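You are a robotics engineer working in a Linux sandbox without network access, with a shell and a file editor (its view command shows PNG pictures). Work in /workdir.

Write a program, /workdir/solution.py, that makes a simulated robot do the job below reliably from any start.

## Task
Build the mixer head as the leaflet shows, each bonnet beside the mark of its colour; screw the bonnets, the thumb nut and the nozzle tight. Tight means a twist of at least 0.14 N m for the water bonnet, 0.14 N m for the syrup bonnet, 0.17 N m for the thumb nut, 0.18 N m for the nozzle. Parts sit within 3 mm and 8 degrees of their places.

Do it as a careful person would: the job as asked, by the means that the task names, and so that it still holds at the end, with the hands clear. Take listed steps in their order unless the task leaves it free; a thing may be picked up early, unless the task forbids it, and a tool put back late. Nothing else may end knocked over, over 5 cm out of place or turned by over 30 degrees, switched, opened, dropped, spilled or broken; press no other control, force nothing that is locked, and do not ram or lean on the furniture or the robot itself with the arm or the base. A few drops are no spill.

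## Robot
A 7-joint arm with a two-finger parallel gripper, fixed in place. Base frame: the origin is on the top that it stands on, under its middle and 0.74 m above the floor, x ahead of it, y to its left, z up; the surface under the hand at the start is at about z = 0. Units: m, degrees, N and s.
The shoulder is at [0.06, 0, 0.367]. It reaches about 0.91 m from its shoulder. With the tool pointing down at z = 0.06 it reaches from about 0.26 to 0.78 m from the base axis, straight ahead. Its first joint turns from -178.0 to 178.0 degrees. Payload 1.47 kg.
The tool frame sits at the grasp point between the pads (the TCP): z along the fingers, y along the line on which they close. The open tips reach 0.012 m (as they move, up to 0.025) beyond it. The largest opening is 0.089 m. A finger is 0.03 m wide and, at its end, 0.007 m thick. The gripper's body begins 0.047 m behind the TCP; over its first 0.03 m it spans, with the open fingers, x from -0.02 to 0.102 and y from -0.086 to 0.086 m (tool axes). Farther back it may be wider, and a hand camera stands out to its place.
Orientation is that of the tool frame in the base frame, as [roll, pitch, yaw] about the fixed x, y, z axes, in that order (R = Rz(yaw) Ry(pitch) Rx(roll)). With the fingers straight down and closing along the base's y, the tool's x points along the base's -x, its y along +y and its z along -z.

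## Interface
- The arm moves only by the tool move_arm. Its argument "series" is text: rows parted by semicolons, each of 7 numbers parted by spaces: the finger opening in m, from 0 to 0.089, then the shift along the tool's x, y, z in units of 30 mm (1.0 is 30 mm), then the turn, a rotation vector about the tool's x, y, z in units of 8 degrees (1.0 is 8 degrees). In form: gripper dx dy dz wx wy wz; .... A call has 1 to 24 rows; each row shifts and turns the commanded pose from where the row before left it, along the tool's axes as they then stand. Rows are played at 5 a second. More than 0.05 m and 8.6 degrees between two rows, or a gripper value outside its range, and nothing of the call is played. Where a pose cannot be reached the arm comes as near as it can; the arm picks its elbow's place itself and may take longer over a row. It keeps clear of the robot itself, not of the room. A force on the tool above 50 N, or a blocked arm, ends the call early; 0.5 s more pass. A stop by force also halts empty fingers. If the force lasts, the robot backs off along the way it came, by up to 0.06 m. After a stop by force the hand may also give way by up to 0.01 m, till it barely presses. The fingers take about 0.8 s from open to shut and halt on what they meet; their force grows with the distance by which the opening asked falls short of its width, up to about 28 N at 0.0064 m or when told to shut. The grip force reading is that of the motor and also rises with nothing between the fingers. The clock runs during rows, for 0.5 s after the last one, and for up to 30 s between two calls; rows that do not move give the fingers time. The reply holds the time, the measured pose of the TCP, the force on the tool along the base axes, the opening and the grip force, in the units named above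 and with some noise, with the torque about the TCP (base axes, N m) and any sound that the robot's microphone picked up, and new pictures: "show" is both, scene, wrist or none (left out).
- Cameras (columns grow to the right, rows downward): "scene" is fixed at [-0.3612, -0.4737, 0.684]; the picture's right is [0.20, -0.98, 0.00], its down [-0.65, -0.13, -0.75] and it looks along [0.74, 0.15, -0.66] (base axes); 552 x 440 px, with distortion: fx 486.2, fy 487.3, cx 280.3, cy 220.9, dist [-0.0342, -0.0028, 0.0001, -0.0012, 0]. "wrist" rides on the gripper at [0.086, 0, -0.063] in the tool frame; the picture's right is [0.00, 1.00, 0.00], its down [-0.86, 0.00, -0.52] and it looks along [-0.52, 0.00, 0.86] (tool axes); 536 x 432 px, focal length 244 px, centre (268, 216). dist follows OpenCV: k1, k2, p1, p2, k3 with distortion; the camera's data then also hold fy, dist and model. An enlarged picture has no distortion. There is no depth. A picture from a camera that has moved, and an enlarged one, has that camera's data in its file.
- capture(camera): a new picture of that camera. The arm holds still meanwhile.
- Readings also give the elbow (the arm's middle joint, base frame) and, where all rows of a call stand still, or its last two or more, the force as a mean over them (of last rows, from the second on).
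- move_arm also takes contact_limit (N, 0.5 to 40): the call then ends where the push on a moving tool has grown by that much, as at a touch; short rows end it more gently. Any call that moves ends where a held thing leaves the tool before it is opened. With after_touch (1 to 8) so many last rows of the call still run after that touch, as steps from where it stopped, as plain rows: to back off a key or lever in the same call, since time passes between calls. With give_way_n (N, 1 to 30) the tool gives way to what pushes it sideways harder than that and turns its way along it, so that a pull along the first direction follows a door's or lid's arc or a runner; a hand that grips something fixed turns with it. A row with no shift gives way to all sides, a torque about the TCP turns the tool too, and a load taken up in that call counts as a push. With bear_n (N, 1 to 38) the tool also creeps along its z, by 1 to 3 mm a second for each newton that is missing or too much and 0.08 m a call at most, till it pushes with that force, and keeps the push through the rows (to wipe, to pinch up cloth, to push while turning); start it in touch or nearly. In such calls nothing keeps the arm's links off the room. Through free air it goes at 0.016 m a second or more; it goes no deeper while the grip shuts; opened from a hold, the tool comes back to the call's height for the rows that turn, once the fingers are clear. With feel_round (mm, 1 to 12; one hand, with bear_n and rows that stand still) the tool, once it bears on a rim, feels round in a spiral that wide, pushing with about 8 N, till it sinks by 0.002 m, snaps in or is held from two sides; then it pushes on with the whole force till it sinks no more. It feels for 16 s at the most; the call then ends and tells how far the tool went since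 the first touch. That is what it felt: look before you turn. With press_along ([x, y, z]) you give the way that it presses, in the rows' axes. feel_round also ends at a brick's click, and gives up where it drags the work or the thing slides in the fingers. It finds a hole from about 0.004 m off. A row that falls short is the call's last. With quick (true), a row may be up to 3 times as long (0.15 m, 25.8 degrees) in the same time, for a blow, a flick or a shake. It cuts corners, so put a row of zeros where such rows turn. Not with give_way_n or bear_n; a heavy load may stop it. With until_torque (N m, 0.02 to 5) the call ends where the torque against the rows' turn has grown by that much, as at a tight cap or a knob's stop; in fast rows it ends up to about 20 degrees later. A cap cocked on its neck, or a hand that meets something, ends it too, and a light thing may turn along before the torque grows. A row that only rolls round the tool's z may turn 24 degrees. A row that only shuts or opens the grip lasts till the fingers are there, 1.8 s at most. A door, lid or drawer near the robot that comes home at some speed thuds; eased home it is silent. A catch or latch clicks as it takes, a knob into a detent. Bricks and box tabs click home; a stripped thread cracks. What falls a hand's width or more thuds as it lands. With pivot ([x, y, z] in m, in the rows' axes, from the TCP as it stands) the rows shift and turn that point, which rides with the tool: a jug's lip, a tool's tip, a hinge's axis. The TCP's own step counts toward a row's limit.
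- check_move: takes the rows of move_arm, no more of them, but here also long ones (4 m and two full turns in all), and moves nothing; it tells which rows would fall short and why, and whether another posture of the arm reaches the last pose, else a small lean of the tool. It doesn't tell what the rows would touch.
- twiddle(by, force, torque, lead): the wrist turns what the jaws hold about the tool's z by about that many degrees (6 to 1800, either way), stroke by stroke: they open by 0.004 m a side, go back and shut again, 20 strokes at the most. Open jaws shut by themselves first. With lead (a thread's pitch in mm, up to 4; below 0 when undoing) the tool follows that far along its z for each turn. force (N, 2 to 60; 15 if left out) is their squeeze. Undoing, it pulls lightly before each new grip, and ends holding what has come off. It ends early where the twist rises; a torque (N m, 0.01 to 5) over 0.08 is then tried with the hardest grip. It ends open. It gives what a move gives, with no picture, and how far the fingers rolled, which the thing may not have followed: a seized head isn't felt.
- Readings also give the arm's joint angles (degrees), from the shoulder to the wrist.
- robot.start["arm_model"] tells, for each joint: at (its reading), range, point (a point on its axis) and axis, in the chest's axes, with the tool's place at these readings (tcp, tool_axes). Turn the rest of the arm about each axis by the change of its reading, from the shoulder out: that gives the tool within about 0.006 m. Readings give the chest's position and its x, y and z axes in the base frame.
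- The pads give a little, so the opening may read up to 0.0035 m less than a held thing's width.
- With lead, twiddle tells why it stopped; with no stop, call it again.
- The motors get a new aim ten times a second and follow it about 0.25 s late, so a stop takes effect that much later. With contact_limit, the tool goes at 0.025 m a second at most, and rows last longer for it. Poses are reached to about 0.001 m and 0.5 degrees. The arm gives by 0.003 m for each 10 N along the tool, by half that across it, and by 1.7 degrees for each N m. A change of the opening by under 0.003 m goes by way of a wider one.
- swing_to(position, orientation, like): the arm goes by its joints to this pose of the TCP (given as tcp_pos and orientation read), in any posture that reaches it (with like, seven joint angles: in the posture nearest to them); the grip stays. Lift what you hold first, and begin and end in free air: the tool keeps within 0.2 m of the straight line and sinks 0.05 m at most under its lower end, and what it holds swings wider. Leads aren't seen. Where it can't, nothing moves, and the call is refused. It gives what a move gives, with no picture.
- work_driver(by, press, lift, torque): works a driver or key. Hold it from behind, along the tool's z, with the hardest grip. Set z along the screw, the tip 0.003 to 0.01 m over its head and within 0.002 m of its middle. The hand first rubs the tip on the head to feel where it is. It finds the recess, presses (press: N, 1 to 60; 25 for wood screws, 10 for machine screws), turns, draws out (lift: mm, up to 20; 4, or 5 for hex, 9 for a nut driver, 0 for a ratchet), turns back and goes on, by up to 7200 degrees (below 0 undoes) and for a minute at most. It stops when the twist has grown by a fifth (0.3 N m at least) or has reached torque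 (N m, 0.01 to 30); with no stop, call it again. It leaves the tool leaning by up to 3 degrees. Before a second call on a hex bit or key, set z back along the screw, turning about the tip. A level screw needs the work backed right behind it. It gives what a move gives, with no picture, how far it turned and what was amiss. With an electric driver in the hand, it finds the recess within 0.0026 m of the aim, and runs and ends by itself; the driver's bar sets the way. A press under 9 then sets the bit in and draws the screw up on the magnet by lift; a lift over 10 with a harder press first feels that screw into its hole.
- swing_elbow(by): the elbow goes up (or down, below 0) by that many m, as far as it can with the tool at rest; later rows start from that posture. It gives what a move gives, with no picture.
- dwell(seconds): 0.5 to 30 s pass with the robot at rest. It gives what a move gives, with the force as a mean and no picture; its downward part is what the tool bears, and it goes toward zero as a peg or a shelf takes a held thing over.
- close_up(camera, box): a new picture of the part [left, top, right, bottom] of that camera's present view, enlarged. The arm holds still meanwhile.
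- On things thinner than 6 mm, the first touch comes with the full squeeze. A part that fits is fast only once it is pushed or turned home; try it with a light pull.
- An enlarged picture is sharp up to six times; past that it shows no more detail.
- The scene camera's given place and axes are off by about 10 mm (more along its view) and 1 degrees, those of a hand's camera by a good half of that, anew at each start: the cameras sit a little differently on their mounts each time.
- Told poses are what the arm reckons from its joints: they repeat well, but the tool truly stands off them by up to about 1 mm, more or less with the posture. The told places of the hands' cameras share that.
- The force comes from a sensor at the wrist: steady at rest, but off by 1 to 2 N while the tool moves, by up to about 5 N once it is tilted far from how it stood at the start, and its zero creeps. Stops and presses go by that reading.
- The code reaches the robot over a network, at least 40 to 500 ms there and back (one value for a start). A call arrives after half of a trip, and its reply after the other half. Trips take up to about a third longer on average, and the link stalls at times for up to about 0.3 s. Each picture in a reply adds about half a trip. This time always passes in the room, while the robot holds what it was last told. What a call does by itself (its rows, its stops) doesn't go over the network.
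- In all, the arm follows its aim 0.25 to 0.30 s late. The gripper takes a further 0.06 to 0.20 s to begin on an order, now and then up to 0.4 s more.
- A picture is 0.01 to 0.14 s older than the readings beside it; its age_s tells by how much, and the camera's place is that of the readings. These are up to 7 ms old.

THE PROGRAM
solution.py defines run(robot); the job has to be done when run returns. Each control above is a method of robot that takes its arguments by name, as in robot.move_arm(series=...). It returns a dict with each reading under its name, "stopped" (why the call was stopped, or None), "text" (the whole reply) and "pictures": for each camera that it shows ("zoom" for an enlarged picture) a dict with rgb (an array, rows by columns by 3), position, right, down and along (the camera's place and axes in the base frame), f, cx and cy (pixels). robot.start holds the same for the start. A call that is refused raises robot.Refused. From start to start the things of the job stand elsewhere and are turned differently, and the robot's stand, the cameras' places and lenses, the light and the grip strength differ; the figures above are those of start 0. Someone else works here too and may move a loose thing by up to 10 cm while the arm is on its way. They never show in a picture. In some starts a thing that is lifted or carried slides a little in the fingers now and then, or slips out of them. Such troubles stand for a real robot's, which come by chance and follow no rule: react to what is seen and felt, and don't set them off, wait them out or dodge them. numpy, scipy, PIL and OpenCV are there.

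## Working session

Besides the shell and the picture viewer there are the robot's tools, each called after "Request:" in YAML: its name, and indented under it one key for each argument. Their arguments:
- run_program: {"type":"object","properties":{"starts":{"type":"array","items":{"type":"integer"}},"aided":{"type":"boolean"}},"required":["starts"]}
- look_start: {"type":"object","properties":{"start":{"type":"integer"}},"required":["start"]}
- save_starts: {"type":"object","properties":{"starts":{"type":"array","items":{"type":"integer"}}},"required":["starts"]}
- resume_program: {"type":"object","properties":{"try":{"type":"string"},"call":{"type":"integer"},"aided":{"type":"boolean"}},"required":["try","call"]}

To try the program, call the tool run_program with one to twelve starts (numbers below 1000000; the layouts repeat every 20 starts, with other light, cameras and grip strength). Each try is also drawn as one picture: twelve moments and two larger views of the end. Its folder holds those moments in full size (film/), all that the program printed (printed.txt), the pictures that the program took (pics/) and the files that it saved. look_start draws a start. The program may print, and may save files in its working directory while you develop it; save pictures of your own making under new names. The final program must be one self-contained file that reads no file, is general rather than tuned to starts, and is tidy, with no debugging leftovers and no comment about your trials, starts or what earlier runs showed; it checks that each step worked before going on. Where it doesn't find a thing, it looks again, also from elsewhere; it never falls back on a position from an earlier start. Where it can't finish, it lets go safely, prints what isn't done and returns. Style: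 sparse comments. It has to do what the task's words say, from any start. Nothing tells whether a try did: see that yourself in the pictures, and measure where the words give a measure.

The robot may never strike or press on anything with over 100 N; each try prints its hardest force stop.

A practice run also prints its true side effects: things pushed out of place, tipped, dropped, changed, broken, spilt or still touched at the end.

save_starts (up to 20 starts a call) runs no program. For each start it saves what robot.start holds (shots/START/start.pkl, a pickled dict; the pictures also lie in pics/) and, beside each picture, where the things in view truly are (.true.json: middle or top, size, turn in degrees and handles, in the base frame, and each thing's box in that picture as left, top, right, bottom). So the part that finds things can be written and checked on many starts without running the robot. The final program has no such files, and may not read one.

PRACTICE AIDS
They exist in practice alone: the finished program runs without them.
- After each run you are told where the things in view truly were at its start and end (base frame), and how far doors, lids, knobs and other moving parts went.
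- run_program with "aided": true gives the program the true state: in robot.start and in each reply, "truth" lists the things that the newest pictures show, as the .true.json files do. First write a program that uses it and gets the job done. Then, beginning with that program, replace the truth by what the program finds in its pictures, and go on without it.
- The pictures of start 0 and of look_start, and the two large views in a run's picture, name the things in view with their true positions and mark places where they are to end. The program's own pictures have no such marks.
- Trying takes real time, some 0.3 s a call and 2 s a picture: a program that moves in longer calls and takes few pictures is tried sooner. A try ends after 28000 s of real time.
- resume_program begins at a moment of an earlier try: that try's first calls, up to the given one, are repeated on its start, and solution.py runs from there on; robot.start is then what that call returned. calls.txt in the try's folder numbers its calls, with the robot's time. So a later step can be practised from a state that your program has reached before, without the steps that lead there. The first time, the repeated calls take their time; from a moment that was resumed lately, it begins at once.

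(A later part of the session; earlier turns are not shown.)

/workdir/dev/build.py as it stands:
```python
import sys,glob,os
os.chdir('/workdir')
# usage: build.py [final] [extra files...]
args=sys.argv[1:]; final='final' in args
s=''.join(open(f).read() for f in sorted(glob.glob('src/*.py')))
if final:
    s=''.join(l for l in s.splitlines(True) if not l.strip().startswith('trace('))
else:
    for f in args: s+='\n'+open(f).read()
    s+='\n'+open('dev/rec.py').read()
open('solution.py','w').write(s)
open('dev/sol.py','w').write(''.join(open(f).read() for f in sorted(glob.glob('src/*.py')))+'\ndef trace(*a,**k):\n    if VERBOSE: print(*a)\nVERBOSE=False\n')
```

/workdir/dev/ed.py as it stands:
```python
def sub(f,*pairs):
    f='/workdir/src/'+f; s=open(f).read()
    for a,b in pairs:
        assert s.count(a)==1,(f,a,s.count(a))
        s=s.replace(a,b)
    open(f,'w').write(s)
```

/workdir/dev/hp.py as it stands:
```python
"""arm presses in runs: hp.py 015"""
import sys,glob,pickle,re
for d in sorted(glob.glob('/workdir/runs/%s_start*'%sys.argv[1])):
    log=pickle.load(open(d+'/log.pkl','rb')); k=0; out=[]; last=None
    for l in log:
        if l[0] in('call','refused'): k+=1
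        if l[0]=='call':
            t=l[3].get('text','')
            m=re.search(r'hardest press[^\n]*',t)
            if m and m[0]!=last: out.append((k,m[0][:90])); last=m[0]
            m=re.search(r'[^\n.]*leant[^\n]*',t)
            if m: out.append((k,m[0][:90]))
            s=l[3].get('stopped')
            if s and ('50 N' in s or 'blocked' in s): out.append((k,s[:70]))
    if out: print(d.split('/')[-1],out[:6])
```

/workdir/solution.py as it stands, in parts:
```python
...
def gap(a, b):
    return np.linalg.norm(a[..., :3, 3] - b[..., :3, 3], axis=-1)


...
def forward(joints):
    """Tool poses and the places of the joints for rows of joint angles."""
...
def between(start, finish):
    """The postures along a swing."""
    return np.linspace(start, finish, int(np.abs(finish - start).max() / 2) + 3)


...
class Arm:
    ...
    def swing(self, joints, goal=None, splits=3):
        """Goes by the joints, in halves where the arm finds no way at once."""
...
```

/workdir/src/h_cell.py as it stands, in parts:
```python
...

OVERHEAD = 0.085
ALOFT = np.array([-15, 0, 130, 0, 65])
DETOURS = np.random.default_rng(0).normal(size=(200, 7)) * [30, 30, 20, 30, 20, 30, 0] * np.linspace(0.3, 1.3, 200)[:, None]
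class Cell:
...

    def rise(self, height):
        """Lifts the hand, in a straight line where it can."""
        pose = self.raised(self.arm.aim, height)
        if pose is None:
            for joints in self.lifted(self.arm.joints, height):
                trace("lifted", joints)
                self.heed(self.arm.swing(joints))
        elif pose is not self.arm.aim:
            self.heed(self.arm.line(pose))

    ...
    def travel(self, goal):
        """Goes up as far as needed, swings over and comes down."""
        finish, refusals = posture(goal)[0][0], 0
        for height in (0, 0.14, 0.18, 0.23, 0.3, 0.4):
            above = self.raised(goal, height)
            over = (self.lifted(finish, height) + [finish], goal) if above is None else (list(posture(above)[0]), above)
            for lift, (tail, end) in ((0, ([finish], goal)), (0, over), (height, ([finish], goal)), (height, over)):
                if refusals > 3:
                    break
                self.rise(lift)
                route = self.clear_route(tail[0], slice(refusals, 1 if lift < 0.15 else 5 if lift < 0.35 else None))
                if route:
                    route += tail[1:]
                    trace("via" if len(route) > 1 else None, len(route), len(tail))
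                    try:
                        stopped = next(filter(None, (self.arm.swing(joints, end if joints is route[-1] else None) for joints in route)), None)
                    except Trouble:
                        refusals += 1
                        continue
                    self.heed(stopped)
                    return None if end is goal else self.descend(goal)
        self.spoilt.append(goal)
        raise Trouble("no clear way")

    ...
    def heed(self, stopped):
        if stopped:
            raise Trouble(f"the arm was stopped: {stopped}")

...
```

```bash
cd /workdir/dev && cat > t42.py <<'EOF'
import glob,pickle,sys,numpy as np
np.set_printoptions(precision=2,suppress=True,linewidth=200)
for d in ['../runs/019_start200','../runs/019_start215']:
    log=pickle.load(open(d+'/log.pkl','rb')); prev=None; rows=[]; pk=None
    for l in log:
        if l[0]=='call' and 'tcp_pos' in l[3]:
            if l[1]=='swing_to' and prev is not None and pk in('move_arm','swing_to'):
                dq=np.abs(np.array(l[3]['joint angles'])-prev['joint angles'])
                rows.append((l[3]['time_s']-prev['time_s'],np.linalg.norm(np.array(l[3]['tcp_pos'])-prev['tcp_pos']),dq.max(),dq[:4].max()))
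            prev=l[3]; pk=l[1]
    rows=np.array(sorted(rows)); print(d,len(rows)); print(rows[::3])
EOF
python3 t42.py
```

```text
../runs/019_start200 107
[[  1.2    0.09  12.8    9.9 ]
 [  1.5    0.02   2.9    2.2 ]
 [  1.7    0.01  37.9    1.7 ]
 [  1.8    0.     0.2    0.1 ]
 [  2.     0.06   9.8    3.2 ]
 [  2.2    0.09  20.2   20.2 ]
 [  2.2    0.19  40.5   27.6 ]
 [  2.4    0.17  33.    33.  ]
 [  2.4    0.28  69.    69.  ]
 [  2.4    0.21  37.9   37.9 ]
 [  2.5    0.17  64.7   17.9 ]
 [  2.6    0.14  48.1   22.8 ]
 [  2.7    0.21  54.5   28.2 ]
 [  2.7    0.1   61.7   44.5 ]
 [  2.8    0.18  51.    51.  ]
 [  2.9    0.02  92.4    9.7 ]
 [  2.9    0.34  51.1   51.1 ]
 [  3.     0.27  62.6   62.6 ]
 [  3.     0.35  60.8   60.8 ]
 [  3.1    0.3   66.4   45.1 ]
 [  3.1    0.06  83.4   41.1 ]
 [  3.2    0.02 114.5    3.7 ]
 [  3.3    0.07  96.    21.6 ]
 [  3.3    0.51  75.    75.  ]
 [  3.4    0.06  96.1   10.9 ]
 [  3.5    0.21 125.7   77.7 ]
 [  3.6    0.37  90.8   90.8 ]
 [  3.8    0.26 144.7   36.5 ]
 [  3.9    0.11  28.9   18.5 ]
 [  4.2    0.01 163.9    3.6 ]
 [  4.5    0.01 158.5    3.2 ]
 [  4.5    0.01 158.2    7.3 ]
 [  4.6    0.31 126.5   58.8 ]
 [  4.6    0.01 158.7    9.  ]
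 [  4.7    0.01 157.6    5.7 ]
 [  6.3    0.03 273.6   18.  ]]
../runs/019_start215 105
[[  1.1    0.05  12.2   12.2 ]
 [  1.2    0.1    7.3    7.3 ]
 [  1.4    0.02  24.4   18.  ]
 [  1.5    0.17  18.1   18.1 ]
 [  1.6    0.13  37.3   15.5 ]
 [  1.6    0.17  13.2   11.6 ]
 [  1.8    0.05  41.8   27.5 ]
 [  1.8    0.19  33.    28.2 ]
 [  1.9    0.1   34.2    6.7 ]
 [  1.9    0.05  53.5   33.7 ]
 [  2.     0.22  26.    26.  ]
 [  2.1    0.19  29.2   18.9 ]
 [  2.1    0.19  35.4   28.3 ]
 [  2.1    0.25  30.2   30.2 ]
 [  2.2    0.07  48.6   44.4 ]
 [  2.3    0.08  58.6   24.8 ]
 [  2.4    0.17  33.3   33.3 ]
 [  2.4    0.27  75.5   67.9 ]
 [  2.6    0.16  74.8   25.3 ]
 [  2.7    0.09  82.7   39.3 ]
 [  2.9    0.07  87.1    6.4 ]
 [  3.     0.07  93.6   24.6 ]
 [  3.1    0.25  81.6   26.7 ]
 [  3.2    0.02 114.     2.6 ]
 [  3.3    0.14  50.3   35.2 ]
 [  3.5    0.01 132.9    4.2 ]
 [  3.6    0.02 136.4   11.  ]
 [  3.7    0.11 131.8   41.1 ]
 [  3.8    0.31 123.8  110.9 ]
 [  3.9    0.11 141.8   49.7 ]
 [  4.2    0.01 157.8    4.4 ]
 [  4.3    0.01 158.9    2.2 ]
 [  4.3    0.01 157.6    9.4 ]
 [  4.3    0.01 160.     2.3 ]
 [  5.     0.01 159.2    8.5 ]]
```

```bash
cd /workdir/dev && grep -n "arm.swing(" ../src/*.py | cut -c1-190; python3 - <<'EOF'
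from ed import sub
sub('h_cell.py',('''    def rise(self, height):
''','''    def swing(self, joints, goal=None):
        """Swings the arm; a held part goes gently, in short stages, so that it does not roll far if it falls."""
        poses = forward(between(self.arm.joints, joints))[0]
        stages = int(gap(poses[1:], poses[:-1]).sum() / STAGE) + 1 if self.held else 1
        for via in np.linspace(self.arm.joints, joints, stages + 1)[1:-1]:
            if self.arm.swing(via):
                return self.arm.state["stopped"]
        return self.arm.swing(joints, goal)

    def rise(self, height):
'''),
("self.heed(self.arm.swing(joints))","self.heed(self.swing(joints))"),
("(self.arm.swing(joints, end if","(self.swing(joints, end if"),
("OVERHEAD = 0.085\n","OVERHEAD, STAGE = 0.085, 0.05\n"))
EOF
cd .. && python3 dev/build.py && python3 -m py_compile solution.py
```

```text
../src/h_cell.py:87:                self.heed(self.arm.swing(joints))
../src/h_cell.py:122:                        stopped = next(filter(None, (self.arm.swing(joints, end if joints is route[-1] else None) for joints in route)), None)
```

Request:
run_program:
  starts: [1002,1010,1011,1012,1013,1014,1015,1016,1017,1018]
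  aided: true

```text
start 1002: the program ran to its end; ended at 1335 s after 765 calls; force stops 0; side effects: none; picture: runs/021_start1002/film.png
truly, at the start (base frame, m): ceramic sleeve middle [0.129, -0.638, 0.017], turned -120.0 degrees; flow piston middle [0.415, -0.432, 0.022], turned -162.0 degrees; spring middle [0.195, -0.258, 0.01], turned 92.0 degrees; solenoid coil middle [0.415, -0.174, 0.015], turned 25.0 degrees; ceramic sleeve middle [0.416, -0.585, 0.017], turned -141.0 degrees; flow piston middle [0.411, -0.657, 0.022], turned 118.0 degrees; spring middle [0.371, -0.449, 0.01], turned -5.0 degrees; solenoid coil middle [0.131, -0.278, 0.015], turned -147.0 degrees; coil yoke middle [0.326, -0.067, 0.022], turned 94.0 degrees; nozzle seal middle [0.327, -0.181, 0.023], turned 94.0 degrees; diffuser middle [0.157, -0.39, 0.021], turned -66.0 degrees; water bonnet middle [0.13, -0.705, 0.029], turned -84.0 degrees; syrup bonnet middle [0.156, -0.548, 0.017], turned 42.0 degrees; thumb nut middle [0.217, 0.044, 0.008], turned -139.0 degrees; nozzle middle [0.42, -0.042, 0.035], turned -7.0 degrees; nozzle parts board middle [0.268, -0.117, 0.01], turned 94.0 degrees
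truly, at the end (base frame, m): solenoid coil middle [0.215, -0.377, 0.055], turned -33.0 degrees; solenoid coil middle [0.215, -0.425, 0.055], turned -128.0 degrees; coil yoke middle [0.215, -0.401, 0.072], turned 90.0 degrees; nozzle seal middle [0.279, -0.401, 0.043], turned 70.0 degrees; diffuser middle [0.278, -0.4, 0.061], turned 4.0 degrees; water bonnet middle [0.275, -0.466, 0.069], turned -52.0 degrees; syrup bonnet middle [0.275, -0.334, 0.069], turned 122.0 degrees; thumb nut middle [0.215, -0.4, 0.082], turned 92.0 degrees; nozzle middle [0.279, -0.4, 0.08], turned -58.0 degrees; mixer head leaflet middle [-0.056, -0.51, 0.133], turned 75.0 degrees; regulator parts board middle [0.275, -0.67, 0.006], turned 90.0 degrees; nozzle parts board middle [0.268, -0.117, 0.01], turned 94.0 degrees
At the coil: the arm was stopped: the held thing left the tool; the commanded pose is now the measured one
At the coil: the arm was stopped: stopped in row 13: the held thing left the tool; the commanded pose is now the measured one
At the thumb nut: the thumb nut would not go in
At the thumb nut: the thumb nut would not go in
The mixer head is built and tight.
real 1782 cpu 76 pics 175

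start 1010: the program ran to its end; ended at 1203 s after 614 calls; force stops 0; side effects: none; picture: runs/021_start1010/film.png
truly, at the start (base frame, m): ceramic sleeve middle [0.438, -0.443, 0.009], turned -44.0 degrees; flow piston middle [0.419, -0.547, 0.022], turned -109.0 degrees; spring middle [0.253, -0.618, 0.01], turned -26.0 degrees; solenoid coil middle [0.371, -0.255, 0.015], turned 71.0 degrees; ceramic sleeve middle [0.479, -0.463, 0.017], turned -162.0 degrees; flow piston middle [0.22, -0.557, 0.022], turned -147.0 degrees; spring middle [0.253, -0.536, 0.01], turned 51.0 degrees; solenoid coil middle [0.064, -0.266, 0.027], turned 132.0 degrees; coil yoke middle [0.087, -0.206, 0.022], turned 132.0 degrees; nozzle seal middle [0.157, -0.295, 0.023], turned 132.0 degrees; diffuser middle [0.256, -0.261, 0.021], turned -25.0 degrees; water bonnet middle [0.58, -0.666, 0.041], turned -120.0 degrees; syrup bonnet middle [0.361, -0.654, 0.029], turned -51.0 degrees; thumb nut middle [-0.024, -0.265, 0.02], turned -138.0 degrees; nozzle middle [0.079, -0.365, 0.047], turned -138.0 degrees; nozzle parts board middle [0.071, -0.281, 0.01], turned 132.0 degrees
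truly, at the end (base frame, m): solenoid coil middle [0.311, -0.502, 0.055], turned 57.0 degrees; solenoid coil middle [0.277, -0.468, 0.055], turned 161.0 degrees; coil yoke middle [0.294, -0.485, 0.072], turned 135.0 degrees; nozzle seal middle [0.338, -0.439, 0.043], turned 165.0 degrees; diffuser middle [0.339, -0.439, 0.061], turned -30.0 degrees; water bonnet middle [0.383, -0.489, 0.069], turned -126.0 degrees; syrup bonnet middle [0.289, -0.395, 0.069], turned -47.0 degrees; thumb nut middle [0.294, -0.484, 0.082], turned -117.0 degrees; nozzle middle [0.339, -0.439, 0.08], turned -130.0 degrees; regulator parts board middle [0.56, -0.623, 0.006], turned 148.0 degrees; mixer head leaflet middle [0.03, -0.65, 0.133], turned 138.0 degrees; nozzle parts board middle [0.071, -0.281, 0.01], turned 132.0 degrees
The mixer head is built and tight.
real 1561 cpu 59 pics 148

start 1011: the program ran to its end; ended at 1221 s after 623 calls; force stops 0; side effects: none; picture: runs/021_start1011/film.png
truly, at the start (base frame, m): ceramic sleeve middle [0.779, 0.189, 0.017], turned -25.0 degrees; flow piston middle [0.532, 0.466, 0.022], turned 52.0 degrees; spring middle [0.301, 0.453, 0.01], turned -34.0 degrees; solenoid coil middle [0.307, 0.398, 0.015], turned 12.0 degrees; ceramic sleeve middle [0.349, 0.154, 0.017], turned 84.0 degrees; flow piston middle [0.55, 0.19, 0.022], turned 153.0 degrees; spring middle [0.631, 0.138, 0.01], turned 15.0 degrees; solenoid coil middle [0.285, 0.198, 0.015], turned 35.0 degrees; coil yoke middle [0.027, 0.359, 0.022], turned 163.0 degrees; nozzle seal middle [0.133, 0.319, 0.023], turned 163.0 degrees; diffuser middle [0.053, 0.47, 0.021], turned -135.0 degrees; water bonnet middle [0.608, 0.26, 0.041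], turned -28.0 degrees; syrup bonnet middle [0.478, 0.209, 0.029], turned -161.0 degrees; thumb nut middle [0.109, 0.487, 0.008], turned -68.0 degrees; nozzle middle [0.42, 0.45, 0.035], turned -72.0 degrees; mixer head leaflet middle [0.389, -0.013, 0.133], turned -175.0 degrees
truly, at the end (base frame, m): solenoid coil middle [0.326, 0.265, 0.055], turned -48.0 degrees; solenoid coil middle [0.374, 0.265, 0.055], turned 38.0 degrees; coil yoke middle [0.35, 0.265, 0.072], turned 180.0 degrees; nozzle seal middle [0.35, 0.33, 0.043], turned 131.0 degrees; diffuser middle [0.349, 0.329, 0.061], turned 178.0 degrees; water bonnet middle [0.416, 0.325, 0.069], turned -4.0 degrees; syrup bonnet middle [0.284, 0.325, 0.069], turned -131.0 degrees; thumb nut middle [0.35, 0.265, 0.082], turned -151.0 degrees; nozzle middle [0.35, 0.329, 0.08], turned -90.0 degrees; mixer head leaflet middle [0.389, -0.013, 0.133], turned -175.0 degrees; regulator parts board middle [0.628, 0.33, 0.006], turned -178.0 degrees; nozzle parts board middle [0.052, 0.286, 0.01], turned 163.0 degrees
The mixer head is built and tight.
real 1571 cpu 58 pics 146

start 1012: the program ran to its end; ended at 1247 s after 671 calls; force stops 0; side effects: none; picture: runs/021_start1012/film.png
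truly, at the start (base frame, m): ceramic sleeve middle [0.691, -0.165, 0.017], turned 38.0 degrees; flow piston middle [0.431, -0.302, 0.022], turned 105.0 degrees; spring middle [0.619, -0.123, 0.01], turned 158.0 degrees; solenoid coil middle [0.245, 0.079, 0.027], turned 150.0 degrees; ceramic sleeve middle [0.65, -0.153, 0.017], turned -72.0 degrees; flow piston middle [0.706, -0.223, 0.022], turned -100.0 degrees; spring middle [0.799, -0.252, 0.01], turned -166.0 degrees; solenoid coil middle [0.514, -0.012, 0.015], turned -55.0 degrees; coil yoke middle [0.299, 0.113, 0.022], turned 150.0 degrees; nozzle seal middle [0.394, 0.051, 0.023], turned 150.0 degrees; diffuser middle [0.28, -0.011, 0.025], turned 150.0 degrees; water bonnet middle [0.574, -0.436, 0.029], turned -129.0 degrees; syrup bonnet middle [0.532, -0.407, 0.016], turned 137.0 degrees; thumb nut middle [0.212, 0.022, 0.02], turned -120.0 degrees; nozzle middle [0.378, -0.238, 0.035], turned 20.0 degrees; nozzle parts board middle [0.307, 0.037, 0.01], turned 150.0 degrees
truly, at the end (base frame, m): solenoid coil middle [0.419, -0.185, 0.055], turned 97.0 degrees; solenoid coil middle [0.452, -0.219, 0.055], turned -88.0 degrees; coil yoke middle [0.435, -0.202, 0.072], turned 135.0 degrees; nozzle seal middle [0.48, -0.156, 0.043], turned 116.0 degrees; diffuser middle [0.481, -0.157, 0.061], turned 143.0 degrees; water bonnet middle [0.524, -0.206, 0.069], turned -112.0 degrees; syrup bonnet middle [0.431, -0.112, 0.069], turned 111.0 degrees; thumb nut middle [0.435, -0.201, 0.082], turned 159.0 degrees; nozzle middle [0.48, -0.156, 0.08], turned -4.0 degrees; mixer head leaflet middle [0.242, -0.382, 0.133], turned 142.0 degrees; nozzle parts board middle [0.307, 0.037, 0.01], turned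 150.0 degrees; regulator parts board middle [0.668, -0.35, 0.006], turned 135.0 degrees
At the sleeve: the fingers did not close on the sleeve as they should
The mixer head is built and tight.
real 1583 cpu 68 pics 162

start 1013: the program ran to its end; ended at 1237 s after 619 calls; force stops 0; side effects: none; picture: runs/021_start1013/film.png
truly, at the start (base frame, m): ceramic sleeve middle [0.813, -0.205, 0.017], turned -144.0 degrees; flow piston middle [0.775, -0.393, 0.022], turned -29.0 degrees; spring middle [0.41, -0.207, 0.01], turned -108.0 degrees; solenoid coil middle [0.404, 0.18, 0.015], turned 47.0 degrees; ceramic sleeve middle [0.492, -0.368, 0.017], turned 145.0 degrees; flow piston middle [0.604, -0.133, 0.022], turned -175.0 degrees; spring middle [0.674, -0.085, 0.01], turned 148.0 degrees; solenoid coil middle [0.328, 0.263, 0.015], turned -145.0 degrees; coil yoke middle [0.303, 0.172, 0.022], turned 135.0 degrees; nozzle seal middle [0.378, 0.087, 0.023], turned 135.0 degrees; diffuser middle [0.253, 0.057, 0.025], turned 135.0 degrees; water bonnet middle [0.612, -0.295, 0.041], turned -162.0 degrees; syrup bonnet middle [0.481, -0.288, 0.029], turned 46.0 degrees; thumb nut middle [0.196, 0.106, 0.02], turned -135.0 degrees; nozzle middle [0.526, 0.045, 0.035], turned 18.0 degrees; mixer head leaflet middle [0.246, -0.381, 0.133], turned 140.0 degrees
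truly, at the end (base frame, m): solenoid coil middle [0.452, -0.148, 0.055], turned 10.0 degrees; solenoid coil middle [0.418, -0.114, 0.055], turned 151.0 degrees; coil yoke middle [0.435, -0.131, 0.072], turned 136.0 degrees; nozzle seal middle [0.48, -0.086, 0.043], turned 109.0 degrees; diffuser middle [0.481, -0.086, 0.061], turned 98.0 degrees; water bonnet middle [0.524, -0.135, 0.069], turned -149.0 degrees; syrup bonnet middle [0.431, -0.042, 0.069], turned 85.0 degrees; thumb nut middle [0.435, -0.131, 0.082], turned 132.0 degrees; nozzle middle [0.48, -0.085, 0.08], turned -13.0 degrees; nozzle parts board middle [0.291, 0.096, 0.01], turned 135.0 degrees; regulator parts board middle [0.682, -0.283, 0.006], turned 132.0 degrees; mixer head leaflet middle [0.246, -0.381, 0.133], turned 140.0 degrees
The mixer head is built and tight.
real 1687 cpu 57 pics 144

start 1014: the program ran to its end; ended at 1304 s after 665 calls; force stops 0; side effects: none; picture: runs/021_start1014/film.png
truly, at the start (base frame, m): ceramic sleeve middle [0.613, 0.263, 0.017], turned -27.0 degrees; flow piston middle [0.85, 0.265, 0.022], turned 14.0 degrees; spring middle [0.689, 0.027, 0.01], turned 10.0 degrees; solenoid coil middle [0.327, 0.277, 0.015], turned 133.0 degrees; ceramic sleeve middle [0.689, 0.241, 0.017], turned -66.0 degrees; flow piston middle [0.584, 0.014, 0.022], turned 167.0 degrees; spring middle [0.755, -0.082, 0.01], turned 115.0 degrees; solenoid coil middle [0.525, -0.032, 0.015], turned 65.0 degrees; coil yoke middle [0.261, 0.117, 0.022], turned 163.0 degrees; nozzle seal middle [0.367, 0.078, 0.023], turned 163.0 degrees; diffuser middle [0.27, -0.008, 0.025], turned 163.0 degrees; water bonnet middle [0.736, -0.014, 0.016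], turned -177.0 degrees; syrup bonnet middle [0.703, -0.035, 0.029], turned -171.0 degrees; thumb nut middle [0.197, 0.009, 0.02], turned -107.0 degrees; nozzle middle [0.506, 0.22, 0.035], turned -175.0 degrees; mixer head leaflet middle [0.53, -0.246, 0.133], turned 176.0 degrees
truly, at the end (base frame, m): solenoid coil middle [0.527, 0.065, 0.055], turned 98.0 degrees; solenoid coil middle [0.574, 0.065, 0.055], turned 64.0 degrees; coil yoke middle [0.549, 0.065, 0.072], turned 180.0 degrees; nozzle seal middle [0.55, 0.129, 0.043], turned 153.0 degrees; diffuser middle [0.55, 0.129, 0.061], turned 172.0 degrees; water bonnet middle [0.616, 0.125, 0.069], turned 84.0 degrees; syrup bonnet middle [0.484, 0.125, 0.069], turned -152.0 degrees; thumb nut middle [0.55, 0.065, 0.082], turned -133.0 degrees; nozzle middle [0.55, 0.129, 0.08], turned 174.0 degrees; regulator parts board middle [0.82, 0.125, 0.006], turned 180.0 degrees; nozzle parts board middle [0.286, 0.045, 0.01], turned 163.0 degrees; mixer head leaflet middle [0.53, -0.246, 0.133], turned 176.0 degrees
The mixer head is built and tight.
real 1718 cpu 70 pics 154

start 1015: the program ran to its end; ended at 1554 s after 818 calls; force stops 1, the hardest at 50 N; side effects: none; picture: runs/021_start1015/film.png
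truly, at the start (base frame, m): ceramic sleeve middle [0.338, 0.271, 0.009], turned 132.0 degrees; flow piston middle [0.563, 0.161, 0.022], turned 59.0 degrees; spring middle [0.517, 0.146, 0.01], turned -38.0 degrees; solenoid coil middle [0.735, 0.361, 0.015], turned -8.0 degrees; ceramic sleeve middle [0.142, 0.271, 0.017], turned -143.0 degrees; flow piston middle [0.276, 0.41, 0.022], turned 72.0 degrees; solenoid coil middle [0.612, 0.237, 0.015], turned 171.0 degrees; coil yoke middle [0.74, 0.479, 0.022], turned 45.0 degrees; nozzle seal middle [0.655, 0.403, 0.023], turned 45.0 degrees; diffuser middle [0.453, 0.484, 0.021], turned 33.0 degrees; water bonnet middle [0.32, 0.014, 0.041], turned 151.0 degrees; syrup bonnet middle [0.445, 0.08, 0.041], turned 5.0 degrees; thumb nut middle [0.584, 0.308, 0.008], turned -22.0 degrees; nozzle middle [0.376, 0.424, 0.035], turned 176.0 degrees; regulator parts board middle [0.327, 0.098, 0.006], turned 42.0 degrees
truly, at the end (base frame, m): solenoid coil middle [0.452, 0.36, 0.055], turned 2.0 degrees; solenoid coil middle [0.418, 0.326, 0.055], turned -162.0 degrees; coil yoke middle [0.434, 0.343, 0.072], turned 45.0 degrees; nozzle seal middle [0.48, 0.297, 0.043], turned 57.0 degrees; diffuser middle [0.48, 0.298, 0.061], turned 10.0 degrees; water bonnet middle [0.431, 0.254, 0.069], turned 170.0 degrees; syrup bonnet middle [0.524, 0.347, 0.069], turned 33.0 degrees; thumb nut middle [0.435, 0.343, 0.082], turned 34.0 degrees; nozzle middle [0.48, 0.298, 0.08], turned 138.0 degrees; regulator parts board middle [0.327, 0.098, 0.006], turned 42.0 degrees; nozzle parts board middle [0.664, 0.49, 0.01], turned 45.0 degrees; mixer head leaflet middle [0.282, 0.623, 0.133], turned 31.0 degrees
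At the sleeve: the arm was stopped: the arm was blocked; the commanded pose is now the measured one
At the sleeve: the sleeve would not go in
At the sleeve: the sleeve would not go in
At the coil: the fingers did not close on the coil as they should
The mixer head is built and tight.
real 2019 cpu 91 pics 183

start 1016: the program ran to its end; ended at 1404 s after 616 calls; force stops 0; side effects: none; picture: runs/021_start1016/film.png
truly, at the start (base frame, m): ceramic sleeve middle [0.371, -0.598, 0.017], turned 164.0 degrees; flow piston middle [0.283, -0.422, 0.007], turned 8.0 degrees; spring middle [0.361, -0.508, 0.01], turned -43.0 degrees; solenoid coil middle [0.227, 0.09, 0.027], turned 93.0 degrees; ceramic sleeve middle [0.122, -0.394, 0.017], turned 52.0 degrees; flow piston middle [0.371, -0.23, 0.022], turned 24.0 degrees; spring middle [0.151, -0.238, 0.01], turned 170.0 degrees; solenoid coil middle [0.412, -0.028, 0.015], turned 76.0 degrees; coil yoke middle [0.285, 0.063, 0.022], turned 93.0 degrees; nozzle seal middle [0.283, -0.05, 0.023], turned 93.0 degrees; diffuser middle [0.122, -0.337, 0.021], turned 29.0 degrees; water bonnet middle [0.133, -0.694, 0.041], turned 30.0 degrees; syrup bonnet middle [0.194, -0.656, 0.041], turned 136.0 degrees; thumb nut middle [0.153, -0.179, 0.008], turned 176.0 degrees; nozzle middle [0.355, -0.328, 0.035], turned -93.0 degrees; nozzle parts board middle [0.225, 0.015, 0.01], turned 93.0 degrees
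truly, at the end (base frame, m): solenoid coil middle [0.215, -0.277, 0.055], turned -18.0 degrees; solenoid coil middle [0.215, -0.324, 0.055], turned 15.0 degrees; coil yoke middle [0.215, -0.301, 0.072], turned -90.0 degrees; nozzle seal middle [0.279, -0.3, 0.043], turned 44.0 degrees; diffuser middle [0.279, -0.3, 0.061], turned 55.0 degrees; water bonnet middle [0.275, -0.366, 0.069], turned 64.0 degrees; syrup bonnet middle [0.275, -0.234, 0.069], turned 167.0 degrees; thumb nut middle [0.215, -0.3, 0.082], turned 166.0 degrees; nozzle middle [0.279, -0.3, 0.08], turned 177.0 degrees; mixer head leaflet middle [-0.073, -0.416, 0.133], turned 79.0 degrees; regulator parts board middle [0.198, -0.604, 0.006], turned 100.0 degrees; nozzle parts board middle [0.225, 0.015, 0.01], turned 93.0 degrees
The mixer head is built and tight.
real 1844 cpu 64 pics 144

start 1017: the program ran to its end; ended at 1408 s after 688 calls; force stops 0; side effects: none; picture: runs/021_start1017/film.png
truly, at the start (base frame, m): ceramic sleeve middle [0.748, 0.464, 0.017], turned 24.0 degrees; flow piston middle [0.578, 0.28, 0.007], turned 81.0 degrees; spring middle [0.43, 0.458, 0.01], turned -142.0 degrees; solenoid coil middle [0.066, 0.314, 0.027], turned 156.0 degrees; ceramic sleeve middle [0.526, 0.402, 0.017], turned 120.0 degrees; flow piston middle [0.588, 0.471, 0.022], turned 83.0 degrees; spring middle [0.618, 0.407, 0.01], turned -133.0 degrees; solenoid coil middle [0.25, 0.485, 0.015], turned 134.0 degrees; coil yoke middle [0.117, 0.354, 0.022], turned 156.0 degrees; nozzle seal middle [0.217, 0.302, 0.023], turned 156.0 degrees; diffuser middle [0.349, 0.142, 0.021], turned -12.0 degrees; water bonnet middle [0.7, 0.162, 0.041], turned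 154.0 degrees; syrup bonnet middle [0.591, 0.232, 0.017], turned 93.0 degrees; thumb nut middle [0.355, 0.452, 0.008], turned -91.0 degrees; nozzle middle [0.495, 0.17, 0.035], turned -33.0 degrees; mixer head leaflet middle [0.425, -0.013, 0.133], turned 175.0 degrees
truly, at the end (base frame, m): solenoid coil middle [0.426, 0.265, 0.055], turned 79.0 degrees; solenoid coil middle [0.474, 0.265, 0.055], turned 102.0 degrees; coil yoke middle [0.45, 0.265, 0.072], turned -1.0 degrees; nozzle seal middle [0.45, 0.328, 0.043], turned 146.0 degrees; diffuser middle [0.45, 0.328, 0.061], turned 3.0 degrees; water bonnet middle [0.516, 0.325, 0.069], turned 168.0 degrees; syrup bonnet middle [0.384, 0.325, 0.069], turned 179.0 degrees; thumb nut middle [0.45, 0.265, 0.082], turned -148.0 degrees; nozzle middle [0.45, 0.329, 0.08], turned -27.0 degrees; mixer head leaflet middle [0.425, -0.013, 0.133], turned 175.0 degrees; regulator parts board middle [0.737, 0.263, 0.006], turned -175.0 degrees; nozzle parts board middle [0.133, 0.279, 0.01], turned 156.0 degrees
At the syrup bonnet: the arm was stopped: stopped in row 10: the held thing left the tool; the commanded pose is now the measured one
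The mixer head is built and tight.
real 1734 cpu 63 pics 158

start 1018: the program ran to its end; ended at 1110 s after 627 calls; force stops 0; side effects: none; picture: runs/021_start1018/film.png
truly, at the start (base frame, m): ceramic sleeve middle [0.628, 0.33, 0.017], turned -88.0 degrees; flow piston middle [0.512, 0.345, 0.008], turned 4.0 degrees; spring middle [0.462, 0.148, 0.01], turned -119.0 degrees; solenoid coil middle [0.246, 0.421, 0.015], turned 94.0 degrees; ceramic sleeve middle [0.572, 0.36, 0.017], turned -64.0 degrees; flow piston middle [0.577, 0.396, 0.022], turned -83.0 degrees; spring middle [0.68, 0.125, 0.01], turned 116.0 degrees; solenoid coil middle [0.252, 0.195, 0.027], turned -177.0 degrees; coil yoke middle [0.219, 0.25, 0.022], turned -177.0 degrees; nozzle seal middle [0.332, 0.25, 0.023], turned -177.0 degrees; diffuser middle [0.544, 0.123, 0.021], turned -139.0 degrees; water bonnet middle [0.885, 0.205, 0.041], turned -106.0 degrees; syrup bonnet middle [0.731, 0.213, 0.041], turned 68.0 degrees; thumb nut middle [0.331, 0.415, 0.008], turned 113.0 degrees; nozzle middle [0.633, 0.21, 0.035], turned 170.0 degrees; nozzle parts board middle [0.267, 0.191, 0.01], turned -177.0 degrees
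truly, at the end (base frame, m): solenoid coil middle [0.476, 0.215, 0.055], turned 55.0 degrees; solenoid coil middle [0.524, 0.215, 0.055], turned 165.0 degrees; coil yoke middle [0.501, 0.215, 0.072], turned -180.0 degrees; nozzle seal middle [0.5, 0.279, 0.043], turned 161.0 degrees; diffuser middle [0.5, 0.279, 0.061], turned -127.0 degrees; water bonnet middle [0.566, 0.275, 0.069], turned -89.0 degrees; syrup bonnet middle [0.434, 0.275, 0.069], turned 84.0 degrees; thumb nut middle [0.5, 0.215, 0.082], turned 62.0 degrees; nozzle middle [0.5, 0.279, 0.08], turned 160.0 degrees; nozzle parts board middle [0.267, 0.191, 0.01], turned -177.0 degrees; mixer head leaflet middle [0.454, -0.063, 0.133], turned 174.0 degrees; regulator parts board middle [0.806, 0.276, 0.006], turned 175.0 degrees
The mixer head is built and tight.
real 1532 cpu 60 pics 148
```

```bash
cd /workdir; cp solution.py tmp/sol_021.py; cd dev; python3 hp.py 021; grep -n "" ../runs/021_start1015/trace.txt | sed -n 1,60p | cut -c1-170
```

```text
021_start1015 [(59, 'the arm was blocked; the commanded pose is now the measured one'), (60, 'stopped in row 1: the force on the tool passed its limit at 50 N (the ')]
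1:[8 p4 12s] calibrated 4 [ -1.77   3.91 -15.67] [463.33 313.7 ] 44.64 0.15
2:[28 p14 33s] views 10 of 10
3:[28 p14 33s] tied [ 0.36 -0.57  0.19] [ 85.42   0.08 -61.61]
4:[28 p14 33s] calibrated 6 [ -2.25   3.9  -15.75] [463.   314.29] 44.89 0.15
5:[28 p14 33s] board 0.57 [-249.02  -57.93   -0.  ]
6:[28 p14 33s] board 0.42 [266.33 -17.72  -0.  ]
7:[28 p14 33s] leaflet 0.52 [ 95.37 238.14   0.  ]
8:[28 p14 33s] found thumb nut 1.01 [584.2  307.98   8.  ] 0.00
9:[28 p14 33s] found seal 0.99 [655.52 403.46  22.5 ] 0.00
10:[28 p14 33s] found coil 0.99 [611.34 236.21  15.  ] 0.00
11:[28 p14 33s] found coil 0.93 [735.34 360.79  15.  ] 0.00
12:[28 p14 33s] found diffuser 0.88 [452.72 484.48  21.  ] 0.00
13:[28 p14 33s] found water bonnet 0.81 [319.9   13.45  40.5 ] 0.00
14:[28 p14 33s] found piston 0.81 [562.76 160.51  21.7 ] 0.00
15:[28 p14 33s] found piston 0.77 [276.28 409.65  21.7 ] 0.00
16:[28 p14 33s] found syrup bonnet 0.76 [444.88  79.51  40.5 ] 0.00
17:[28 p14 33s] found yoke 0.77 [739.78 478.17  22.  ] 0.00
18:[28 p14 33s] found nozzle 0.44 [376.28 424.13  35.  ] 0.00
19:[28 p14 33s] found sleeve 0.68 [143.12 270.04  17.  ] 0.00
20:[28 p14 33s] found spring 0.62 [516.71 146.01  10.  ] 0.00
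21:[28 p14 33s] found spring 0.55 [258.81 -29.27  10.  ] 0.00
22:[28 p14 33s] found sleeve 0.51 [338.01 270.52   8.69] 90.00
23:[32 p16 62s] inspect nozzle 0.51 [-0.18 -0.23  0.36] tilt 0.14 z 0.36
24:[36 p18 68s] inspect spring 0.62 [ 0. -1.  0.] tilt 0.00 z 0.00
25:[40 p20 77s] inspect sleeve 0.55 [ 0.24 -0.44  0.37] tilt 89.93 z 9.04
26:[40 p20 77s] ===== sleeve
27:[44 p22 87s] inspect sleeve 0.56 [0.05 0.32 0.12] tilt 90.00 z 9.18
28:[45 p23 87s] plan sleeve 13.19 75.00 park 90 0
29:[46 p23 97s] via 2 2
30:[49 p24 102s] hover sleeve 0.62 [-0.15 -0.54 -0.  ]
31:[53 p24 110s] shut -0.40 [0.1  0.05 0.37] [0.3 0.2 0.7]
32:[55 p25 113s] hold sleeve 0.58 0.58  [ 0.27  0.4  -0.  ] 0.00 open 17.60
33:[55 p25 113s] lifted [ 48.4   2.2  -1.9 161.1   7.3  -2.2  -2.6]
34:[57 p25 116s] via 2 2
35:[59 p25 118s]    stop: the arm was blocked; the commanded pose is now the measured one
36:[59 p25 118s] TROUBLE sleeve the arm was stopped: the arm was blocked; the commanded pose is now the measured one Trouble('the
37:[60 p25 120s]    stop: stopped in row 1: the force on the tool passed its limit at 50 N (the readings are from after the stop); the commanded pose is now the measured 
38:[61 p26 120s] hold sleeve 0.17 0.26 SLID [  0.76   1.05 -14.8 ] 16.52 open 18.10
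39:[76 p27 139s] hold sleeve 0.33 0.38  [0.   0.01 0.19] 0.00 open 18.10
40:[77 p28 139s] body [0.69 0.41 0.47]
41:[79 p28 143s]    stop: stopped in row 9: the force on the tool changed by as much as was asked; the commanded pose now lies on the row's line, as far along as the tool
42:[79 p28 143s] sunk 47.60 of 35.00 [0. 0.] [ 0.32 -0.02] [-0.5  0.8  0.4]
43:[80 p28 146s]    stop: stopped in row 8: the force on the tool changed by as much as was asked; the commanded pose now lies on the row's line, as far along as the tool
44:[80 p28 146s] peck 47.97 of 35.00 [-0.69  0.01] [-0.38 -0.32] [-0.6  0.9  0.2]
45:[81 p28 148s]    stop: stopped in row 8: the force on the tool changed by as much as was asked; the commanded pose now lies on the row's line, as far along as the tool
46:[81 p28 148s] peck 47.81 of 35.00 [-0.19  0.95] [-0.08  1.08] [-0.6  0.2  0.2]
47:[82 p28 150s]    stop: stopped in row 8: the force on the tool changed by as much as was asked; the commanded pose now lies on the row's line, as far along as the tool
48:[82 p28 150s] peck 47.72 of 35.00 [ 0.44 -0.83] [ 0.72 -1.32] [-0.3  1.2 -0.2]
49:[83 p28 152s]    stop: stopped in row 7: the force on the tool changed by as much as was asked; the commanded pose now lies on the row's line, as far along as the tool
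50:[83 p28 152s] peck 47.86 of 35.00 [0.83 0.54] [1.22 0.88] [-0.3  0.4  0. ]
51:[84 p28 155s]    stop: stopped in row 9: the force on the tool changed by as much as was asked; the commanded pose now lies on the row's line, as far along as the tool
52:[84 p28 155s] peck 47.76 of 35.00 [-1.23  0.29] [-0.58 -0.02] [-0.8  0.8  0.1]
53:[85 p28 157s]    stop: stopped in row 8: the force on the tool changed by as much as was asked; the commanded pose now lies on the row's line, as far along as the tool
54:[85 p28 157s] peck 47.76 of 35.00 [ 0.36 -0.06] [-0.08 -0.32] [-0.6  0.3  0.1]
55:[86 p28 160s]    stop: stopped in row 7: the force on the tool changed by as much as was asked; the commanded pose now lies on the row's line, as far along as the tool
56:[86 p28 160s] peck 47.67 of 35.00 [1.26 0.15] [1.72 0.18] [-0.4  1.2 -0.4]
57:[87 p28 162s]    stop: stopped in row 8: the force on the tool changed by as much as was asked; the commanded pose now lies on the row's line, as far along as the tool
58:[87 p28 162s] peck 47.81 of 35.00 [-0.77 -1.27] [-0.18 -1.72] [-0.7  0.7 -0.2]
59:[88 p28 164s]    stop: stopped in row 9: the force on the tool changed by as much as was asked; the commanded pose now lies on the row's line, as far along as the tool
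60:[88 p28 164s] peck 47.81 of 35.00 [-1.36  1.02] [-0.28  0.88] [ 0.1  0.9 -0.2]
```

```bash
cd /workdir/dev; awk '/===== thumb/,/===== seal/' ../runs/021_start1002/trace.txt | grep -v twiddle | cut -c1-150
```

```text
[490 p127 815s] ===== thumb nut
[494 p129 821s] inspect thumb nut 0.90 [ 0.25  0.55 -0.13] tilt 0.10 z -0.13
[495 p130 821s] plan thumb nut 1.64 15.00 None 0
[500 p131 830s] hover thumb nut 0.85 [-0.89 -0.56  0.  ]
[504 p131 836s] shut -1.30 [ 0.09 -0.39  0.  ] [-0.1 -0.1  0.4]
[506 p132 840s] hold thumb nut 0.67 0.75  [ 1.18 -0.16  0.  ] 0.00 open 23.20
[520 p133 854s] hold thumb nut 0.68 0.69  [-0.   -0.13  0.14] 0.00 open 23.20
[521 p134 854s] body [-0.23  0.41  0.5 ]
[523 p134 857s]    stop: stopped in row 8: the force on the tool changed by as much as was asked; the commanded pose now lies on the row's line, as fa
[523 p134 857s] sunk 89.11 of 81.10 [0. 0.] [ 0.24 -0.55] [ 0.1 -0.3  0.5]
[524 p134 859s]    stop: stopped in row 8: the force on the tool changed by as much as was asked; the commanded pose now lies on the row's line, as fa
[524 p134 859s] peck 88.12 of 81.10 [-0.4   0.58] [-0.46  0.75] [0.  0.1 0.5]
[525 p134 861s]    stop: stopped in row 6: the force on the tool changed by as much as was asked; the commanded pose now lies on the row's line, as fa
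[525 p134 861s] peck 89.11 of 81.10 [0.29 0.15] [ 0.24 -0.15] [0.1 0.3 1.1]
[526 p134 863s]    stop: stopped in row 7: the force on the tool changed by as much as was asked; the commanded pose now lies on the row's line, as fa
[526 p134 863s] peck 89.31 of 81.10 [-0.72 -0.07] [-0.86 -0.65] [ 0.  -0.4  0.5]
[527 p134 866s]    stop: stopped in row 9: the force on the tool changed by as much as was asked; the commanded pose now lies on the row's line, as fa
[527 p134 866s] peck 88.42 of 81.10 [0.58 0.85] [0.44 0.95] [-0.2  0.4  0.6]
[528 p134 867s]    stop: stopped in row 7: the force on the tool changed by as much as was asked; the commanded pose now lies on the row's line, as fa
[528 p134 867s] peck 88.62 of 81.10 [-0.67  0.19] [-0.56  0.35] [0.  0.4 0.8]
[529 p134 870s]    stop: stopped in row 7: the force on the tool changed by as much as was asked; the commanded pose now lies on the row's line, as fa
[529 p134 870s] peck 89.11 of 81.10 [ 0.93 -0.1 ] [ 1.14 -0.55] [ 0.1 -0.1  0.5]
[530 p134 872s]    stop: stopped in row 7: the force on the tool changed by as much as was asked; the commanded pose now lies on the row's line, as fa
[530 p134 872s] peck 88.52 of 81.10 [0.87 0.77] [0.64 0.65] [-0.1  0.3  0.6]
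[531 p134 874s]    stop: stopped in row 7: the force on the tool changed by as much as was asked; the commanded pose now lies on the row's line, as fa
[531 p134 874s] peck 89.31 of 81.10 [ 0.39 -1.43] [ 0.44 -2.25] [ 0.  -0.1  0.5]
[532 p134 876s]    stop: stopped in row 8: the force on the tool changed by as much as was asked; the commanded pose now lies on the row's line, as fa
[532 p134 876s] peck 89.22 of 81.10 [-1.53  0.49] [-2.06 -0.35] [0.1 0.2 1. ]
[533 p134 878s]    stop: stopped in row 8: the force on the tool changed by as much as was asked; the commanded pose now lies on the row's line, as fa
[533 p134 878s] peck 89.21 of 81.10 [ 0.31 -0.74] [-0.26 -1.35] [0.1 0.  0.6]
[533 p134 878s] TROUBLE thumb nut the thumb nut would not go in Trouble('the
[536 p135 882s] hold thumb nut 0.70 0.71  [-0.   -0.06  0.01] 0.00 open 23.20
[538 p136 883s] hold thumb nut 0.63 0.66  [-0.    0.09 -0.15] 0.00 open 23.20
[539 p137 883s] body [-0.1   0.41  0.62]
[541 p137 887s]    stop: stopped in row 8: the force on the tool changed by as much as was asked; the commanded pose now lies on the row's line, as fa
[541 p137 887s] sunk 89.24 of 81.10 [0. 0.] [-0.   -0.48] [-0.2 -0.1  0.5]
[542 p137 889s]    stop: stopped in row 8: the force on the tool changed by as much as was asked; the commanded pose now lies on the row's line, as fa
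[542 p137 889s] peck 89.25 of 81.10 [0.   0.79] [-0.1   0.02] [-0.1  0.2  0.6]
[543 p137 891s]    stop: stopped in row 8: the force on the tool changed by as much as was asked; the commanded pose now lies on the row's line, as fa
[543 p137 891s] peck 87.55 of 81.10 [0.06 1.21] [-0.1   1.62] [ 0.1 -0.2  0.1]
[544 p137 893s]    stop: stopped in row 6: the force on the tool changed by as much as was asked; the commanded pose now lies on the row's line, as fa
[544 p137 893s] peck 89.24 of 81.10 [-0.65  0.01] [-0.5  -0.48] [-0.1 -0.5  0.5]
[545 p137 895s]    stop: stopped in row 8: the force on the tool changed by as much as was asked; the commanded pose now lies on the row's line, as fa
[545 p137 895s] peck 88.35 of 81.10 [0.66 0.54] [0.4  1.22] [0.  0.3 0.3]
[546 p137 897s]    stop: stopped in row 7: the force on the tool changed by as much as was asked; the commanded pose now lies on the row's line, as fa
[546 p137 897s] peck 89.14 of 81.10 [ 1.16 -0.41] [ 1.   -0.68] [-0.2 -0.4  0.4]
[547 p137 899s]    stop: stopped in row 8: the force on the tool changed by as much as was asked; the commanded pose now lies on the row's line, as fa
[547 p137 899s] peck 88.25 of 81.10 [-0.65  0.66] [-0.5   1.12] [0.1 0.3 0.4]
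[548 p137 901s]    stop: stopped in row 7: the force on the tool changed by as much as was asked; the commanded pose now lies on the row's line, as fa
[548 p137 901s] peck 89.14 of 81.10 [ 0.66 -0.02] [ 1.5  -0.78] [ 0.2 -0.1  0.8]
[549 p137 903s]    stop: stopped in row 7: the force on the tool changed by as much as was asked; the commanded pose now lies on the row's line, as fa
[549 p137 903s] peck 88.25 of 81.10 [0.25 0.7 ] [0.2  1.42] [0.1 0.2 0.5]
[550 p137 905s]    stop: stopped in row 7: the force on the tool changed by as much as was asked; the commanded pose now lies on the row's line, as fa
[550 p137 905s] peck 89.14 of 81.10 [ 0.78 -0.18] [ 1.1  -0.08] [-0.1 -0.1  0.6]
[551 p137 907s]    stop: stopped in row 8: the force on the tool changed by as much as was asked; the commanded pose now lies on the row's line, as fa
[551 p137 907s] peck 89.25 of 81.10 [-1.44  0.19] [-2.    0.02] [-0.1  0.2  0.9]
[551 p137 907s] TROUBLE thumb nut the thumb nut would not go in Trouble('the
[554 p138 911s] hold thumb nut 0.66 0.71  [-0.    0.02  0.06] 0.00 open 23.20
[562 p139 919s] hold thumb nut 0.70 0.75  [-0.   -0.01  0.02] 0.00 open 23.20
[565 p139 924s] parked thumb nut 1.54
[572 p141 935s] inspect thumb nut 0.70 [ 2.18 -2.03  0.08] tilt 0.05 z 0.33
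[573 p142 935s] plan thumb nut 0.01 0.00 None 0
[578 p143 943s] hover thumb nut 0.85 [-0.97  0.28  0.  ]
[582 p143 949s] shut -1.30 [-0.04 -0.31  0.2 ] [ 0.2 -0.1  0.7]
[584 p144 952s] hold thumb nut 0.74 0.75  [ 0.47 -0.23  0.  ] 0.00 open 23.20
[592 p145 959s] hold thumb nut 0.66 0.67  [-0.   -0.    0.02] 0.00 open 23.20
[593 p146 959s] body [-0.2   0.58  0.31]
[595 p146 963s]    stop: stopped in row 8: the force on the tool changed by as much as was asked; the commanded pose now lies on the row's line, as fa
[595 p146 963s] sunk 88.44 of 81.10 [0. 0.] [ 0.26 -0.26] [ 0.   0.2 -0.1]
[596 p146 966s] peck 80.04 of 81.10 [-0.41  0.41] [0.06 0.64] [1.4 0.  0.7]
[599 p147 970s] body [-0.26  0.19  0.41]
[599 p147 970s] seated thumb nut 0.81 0.81 [ 0.  0. 80.] 0.00
[602 p148 974s] body [-0.23 -0.14  0.73]
[641 p148 1120s]    stop: the twist at the wrist rose to the torque asked for
[644 p149 1124s] body [-0.11  0.49  0.27]
[644 p149 1124s] seated thumb nut 0.83 0.83 [ 0.5  -0.25 73.  ] 0.00
[644 p149 1124s] ===== seal
```

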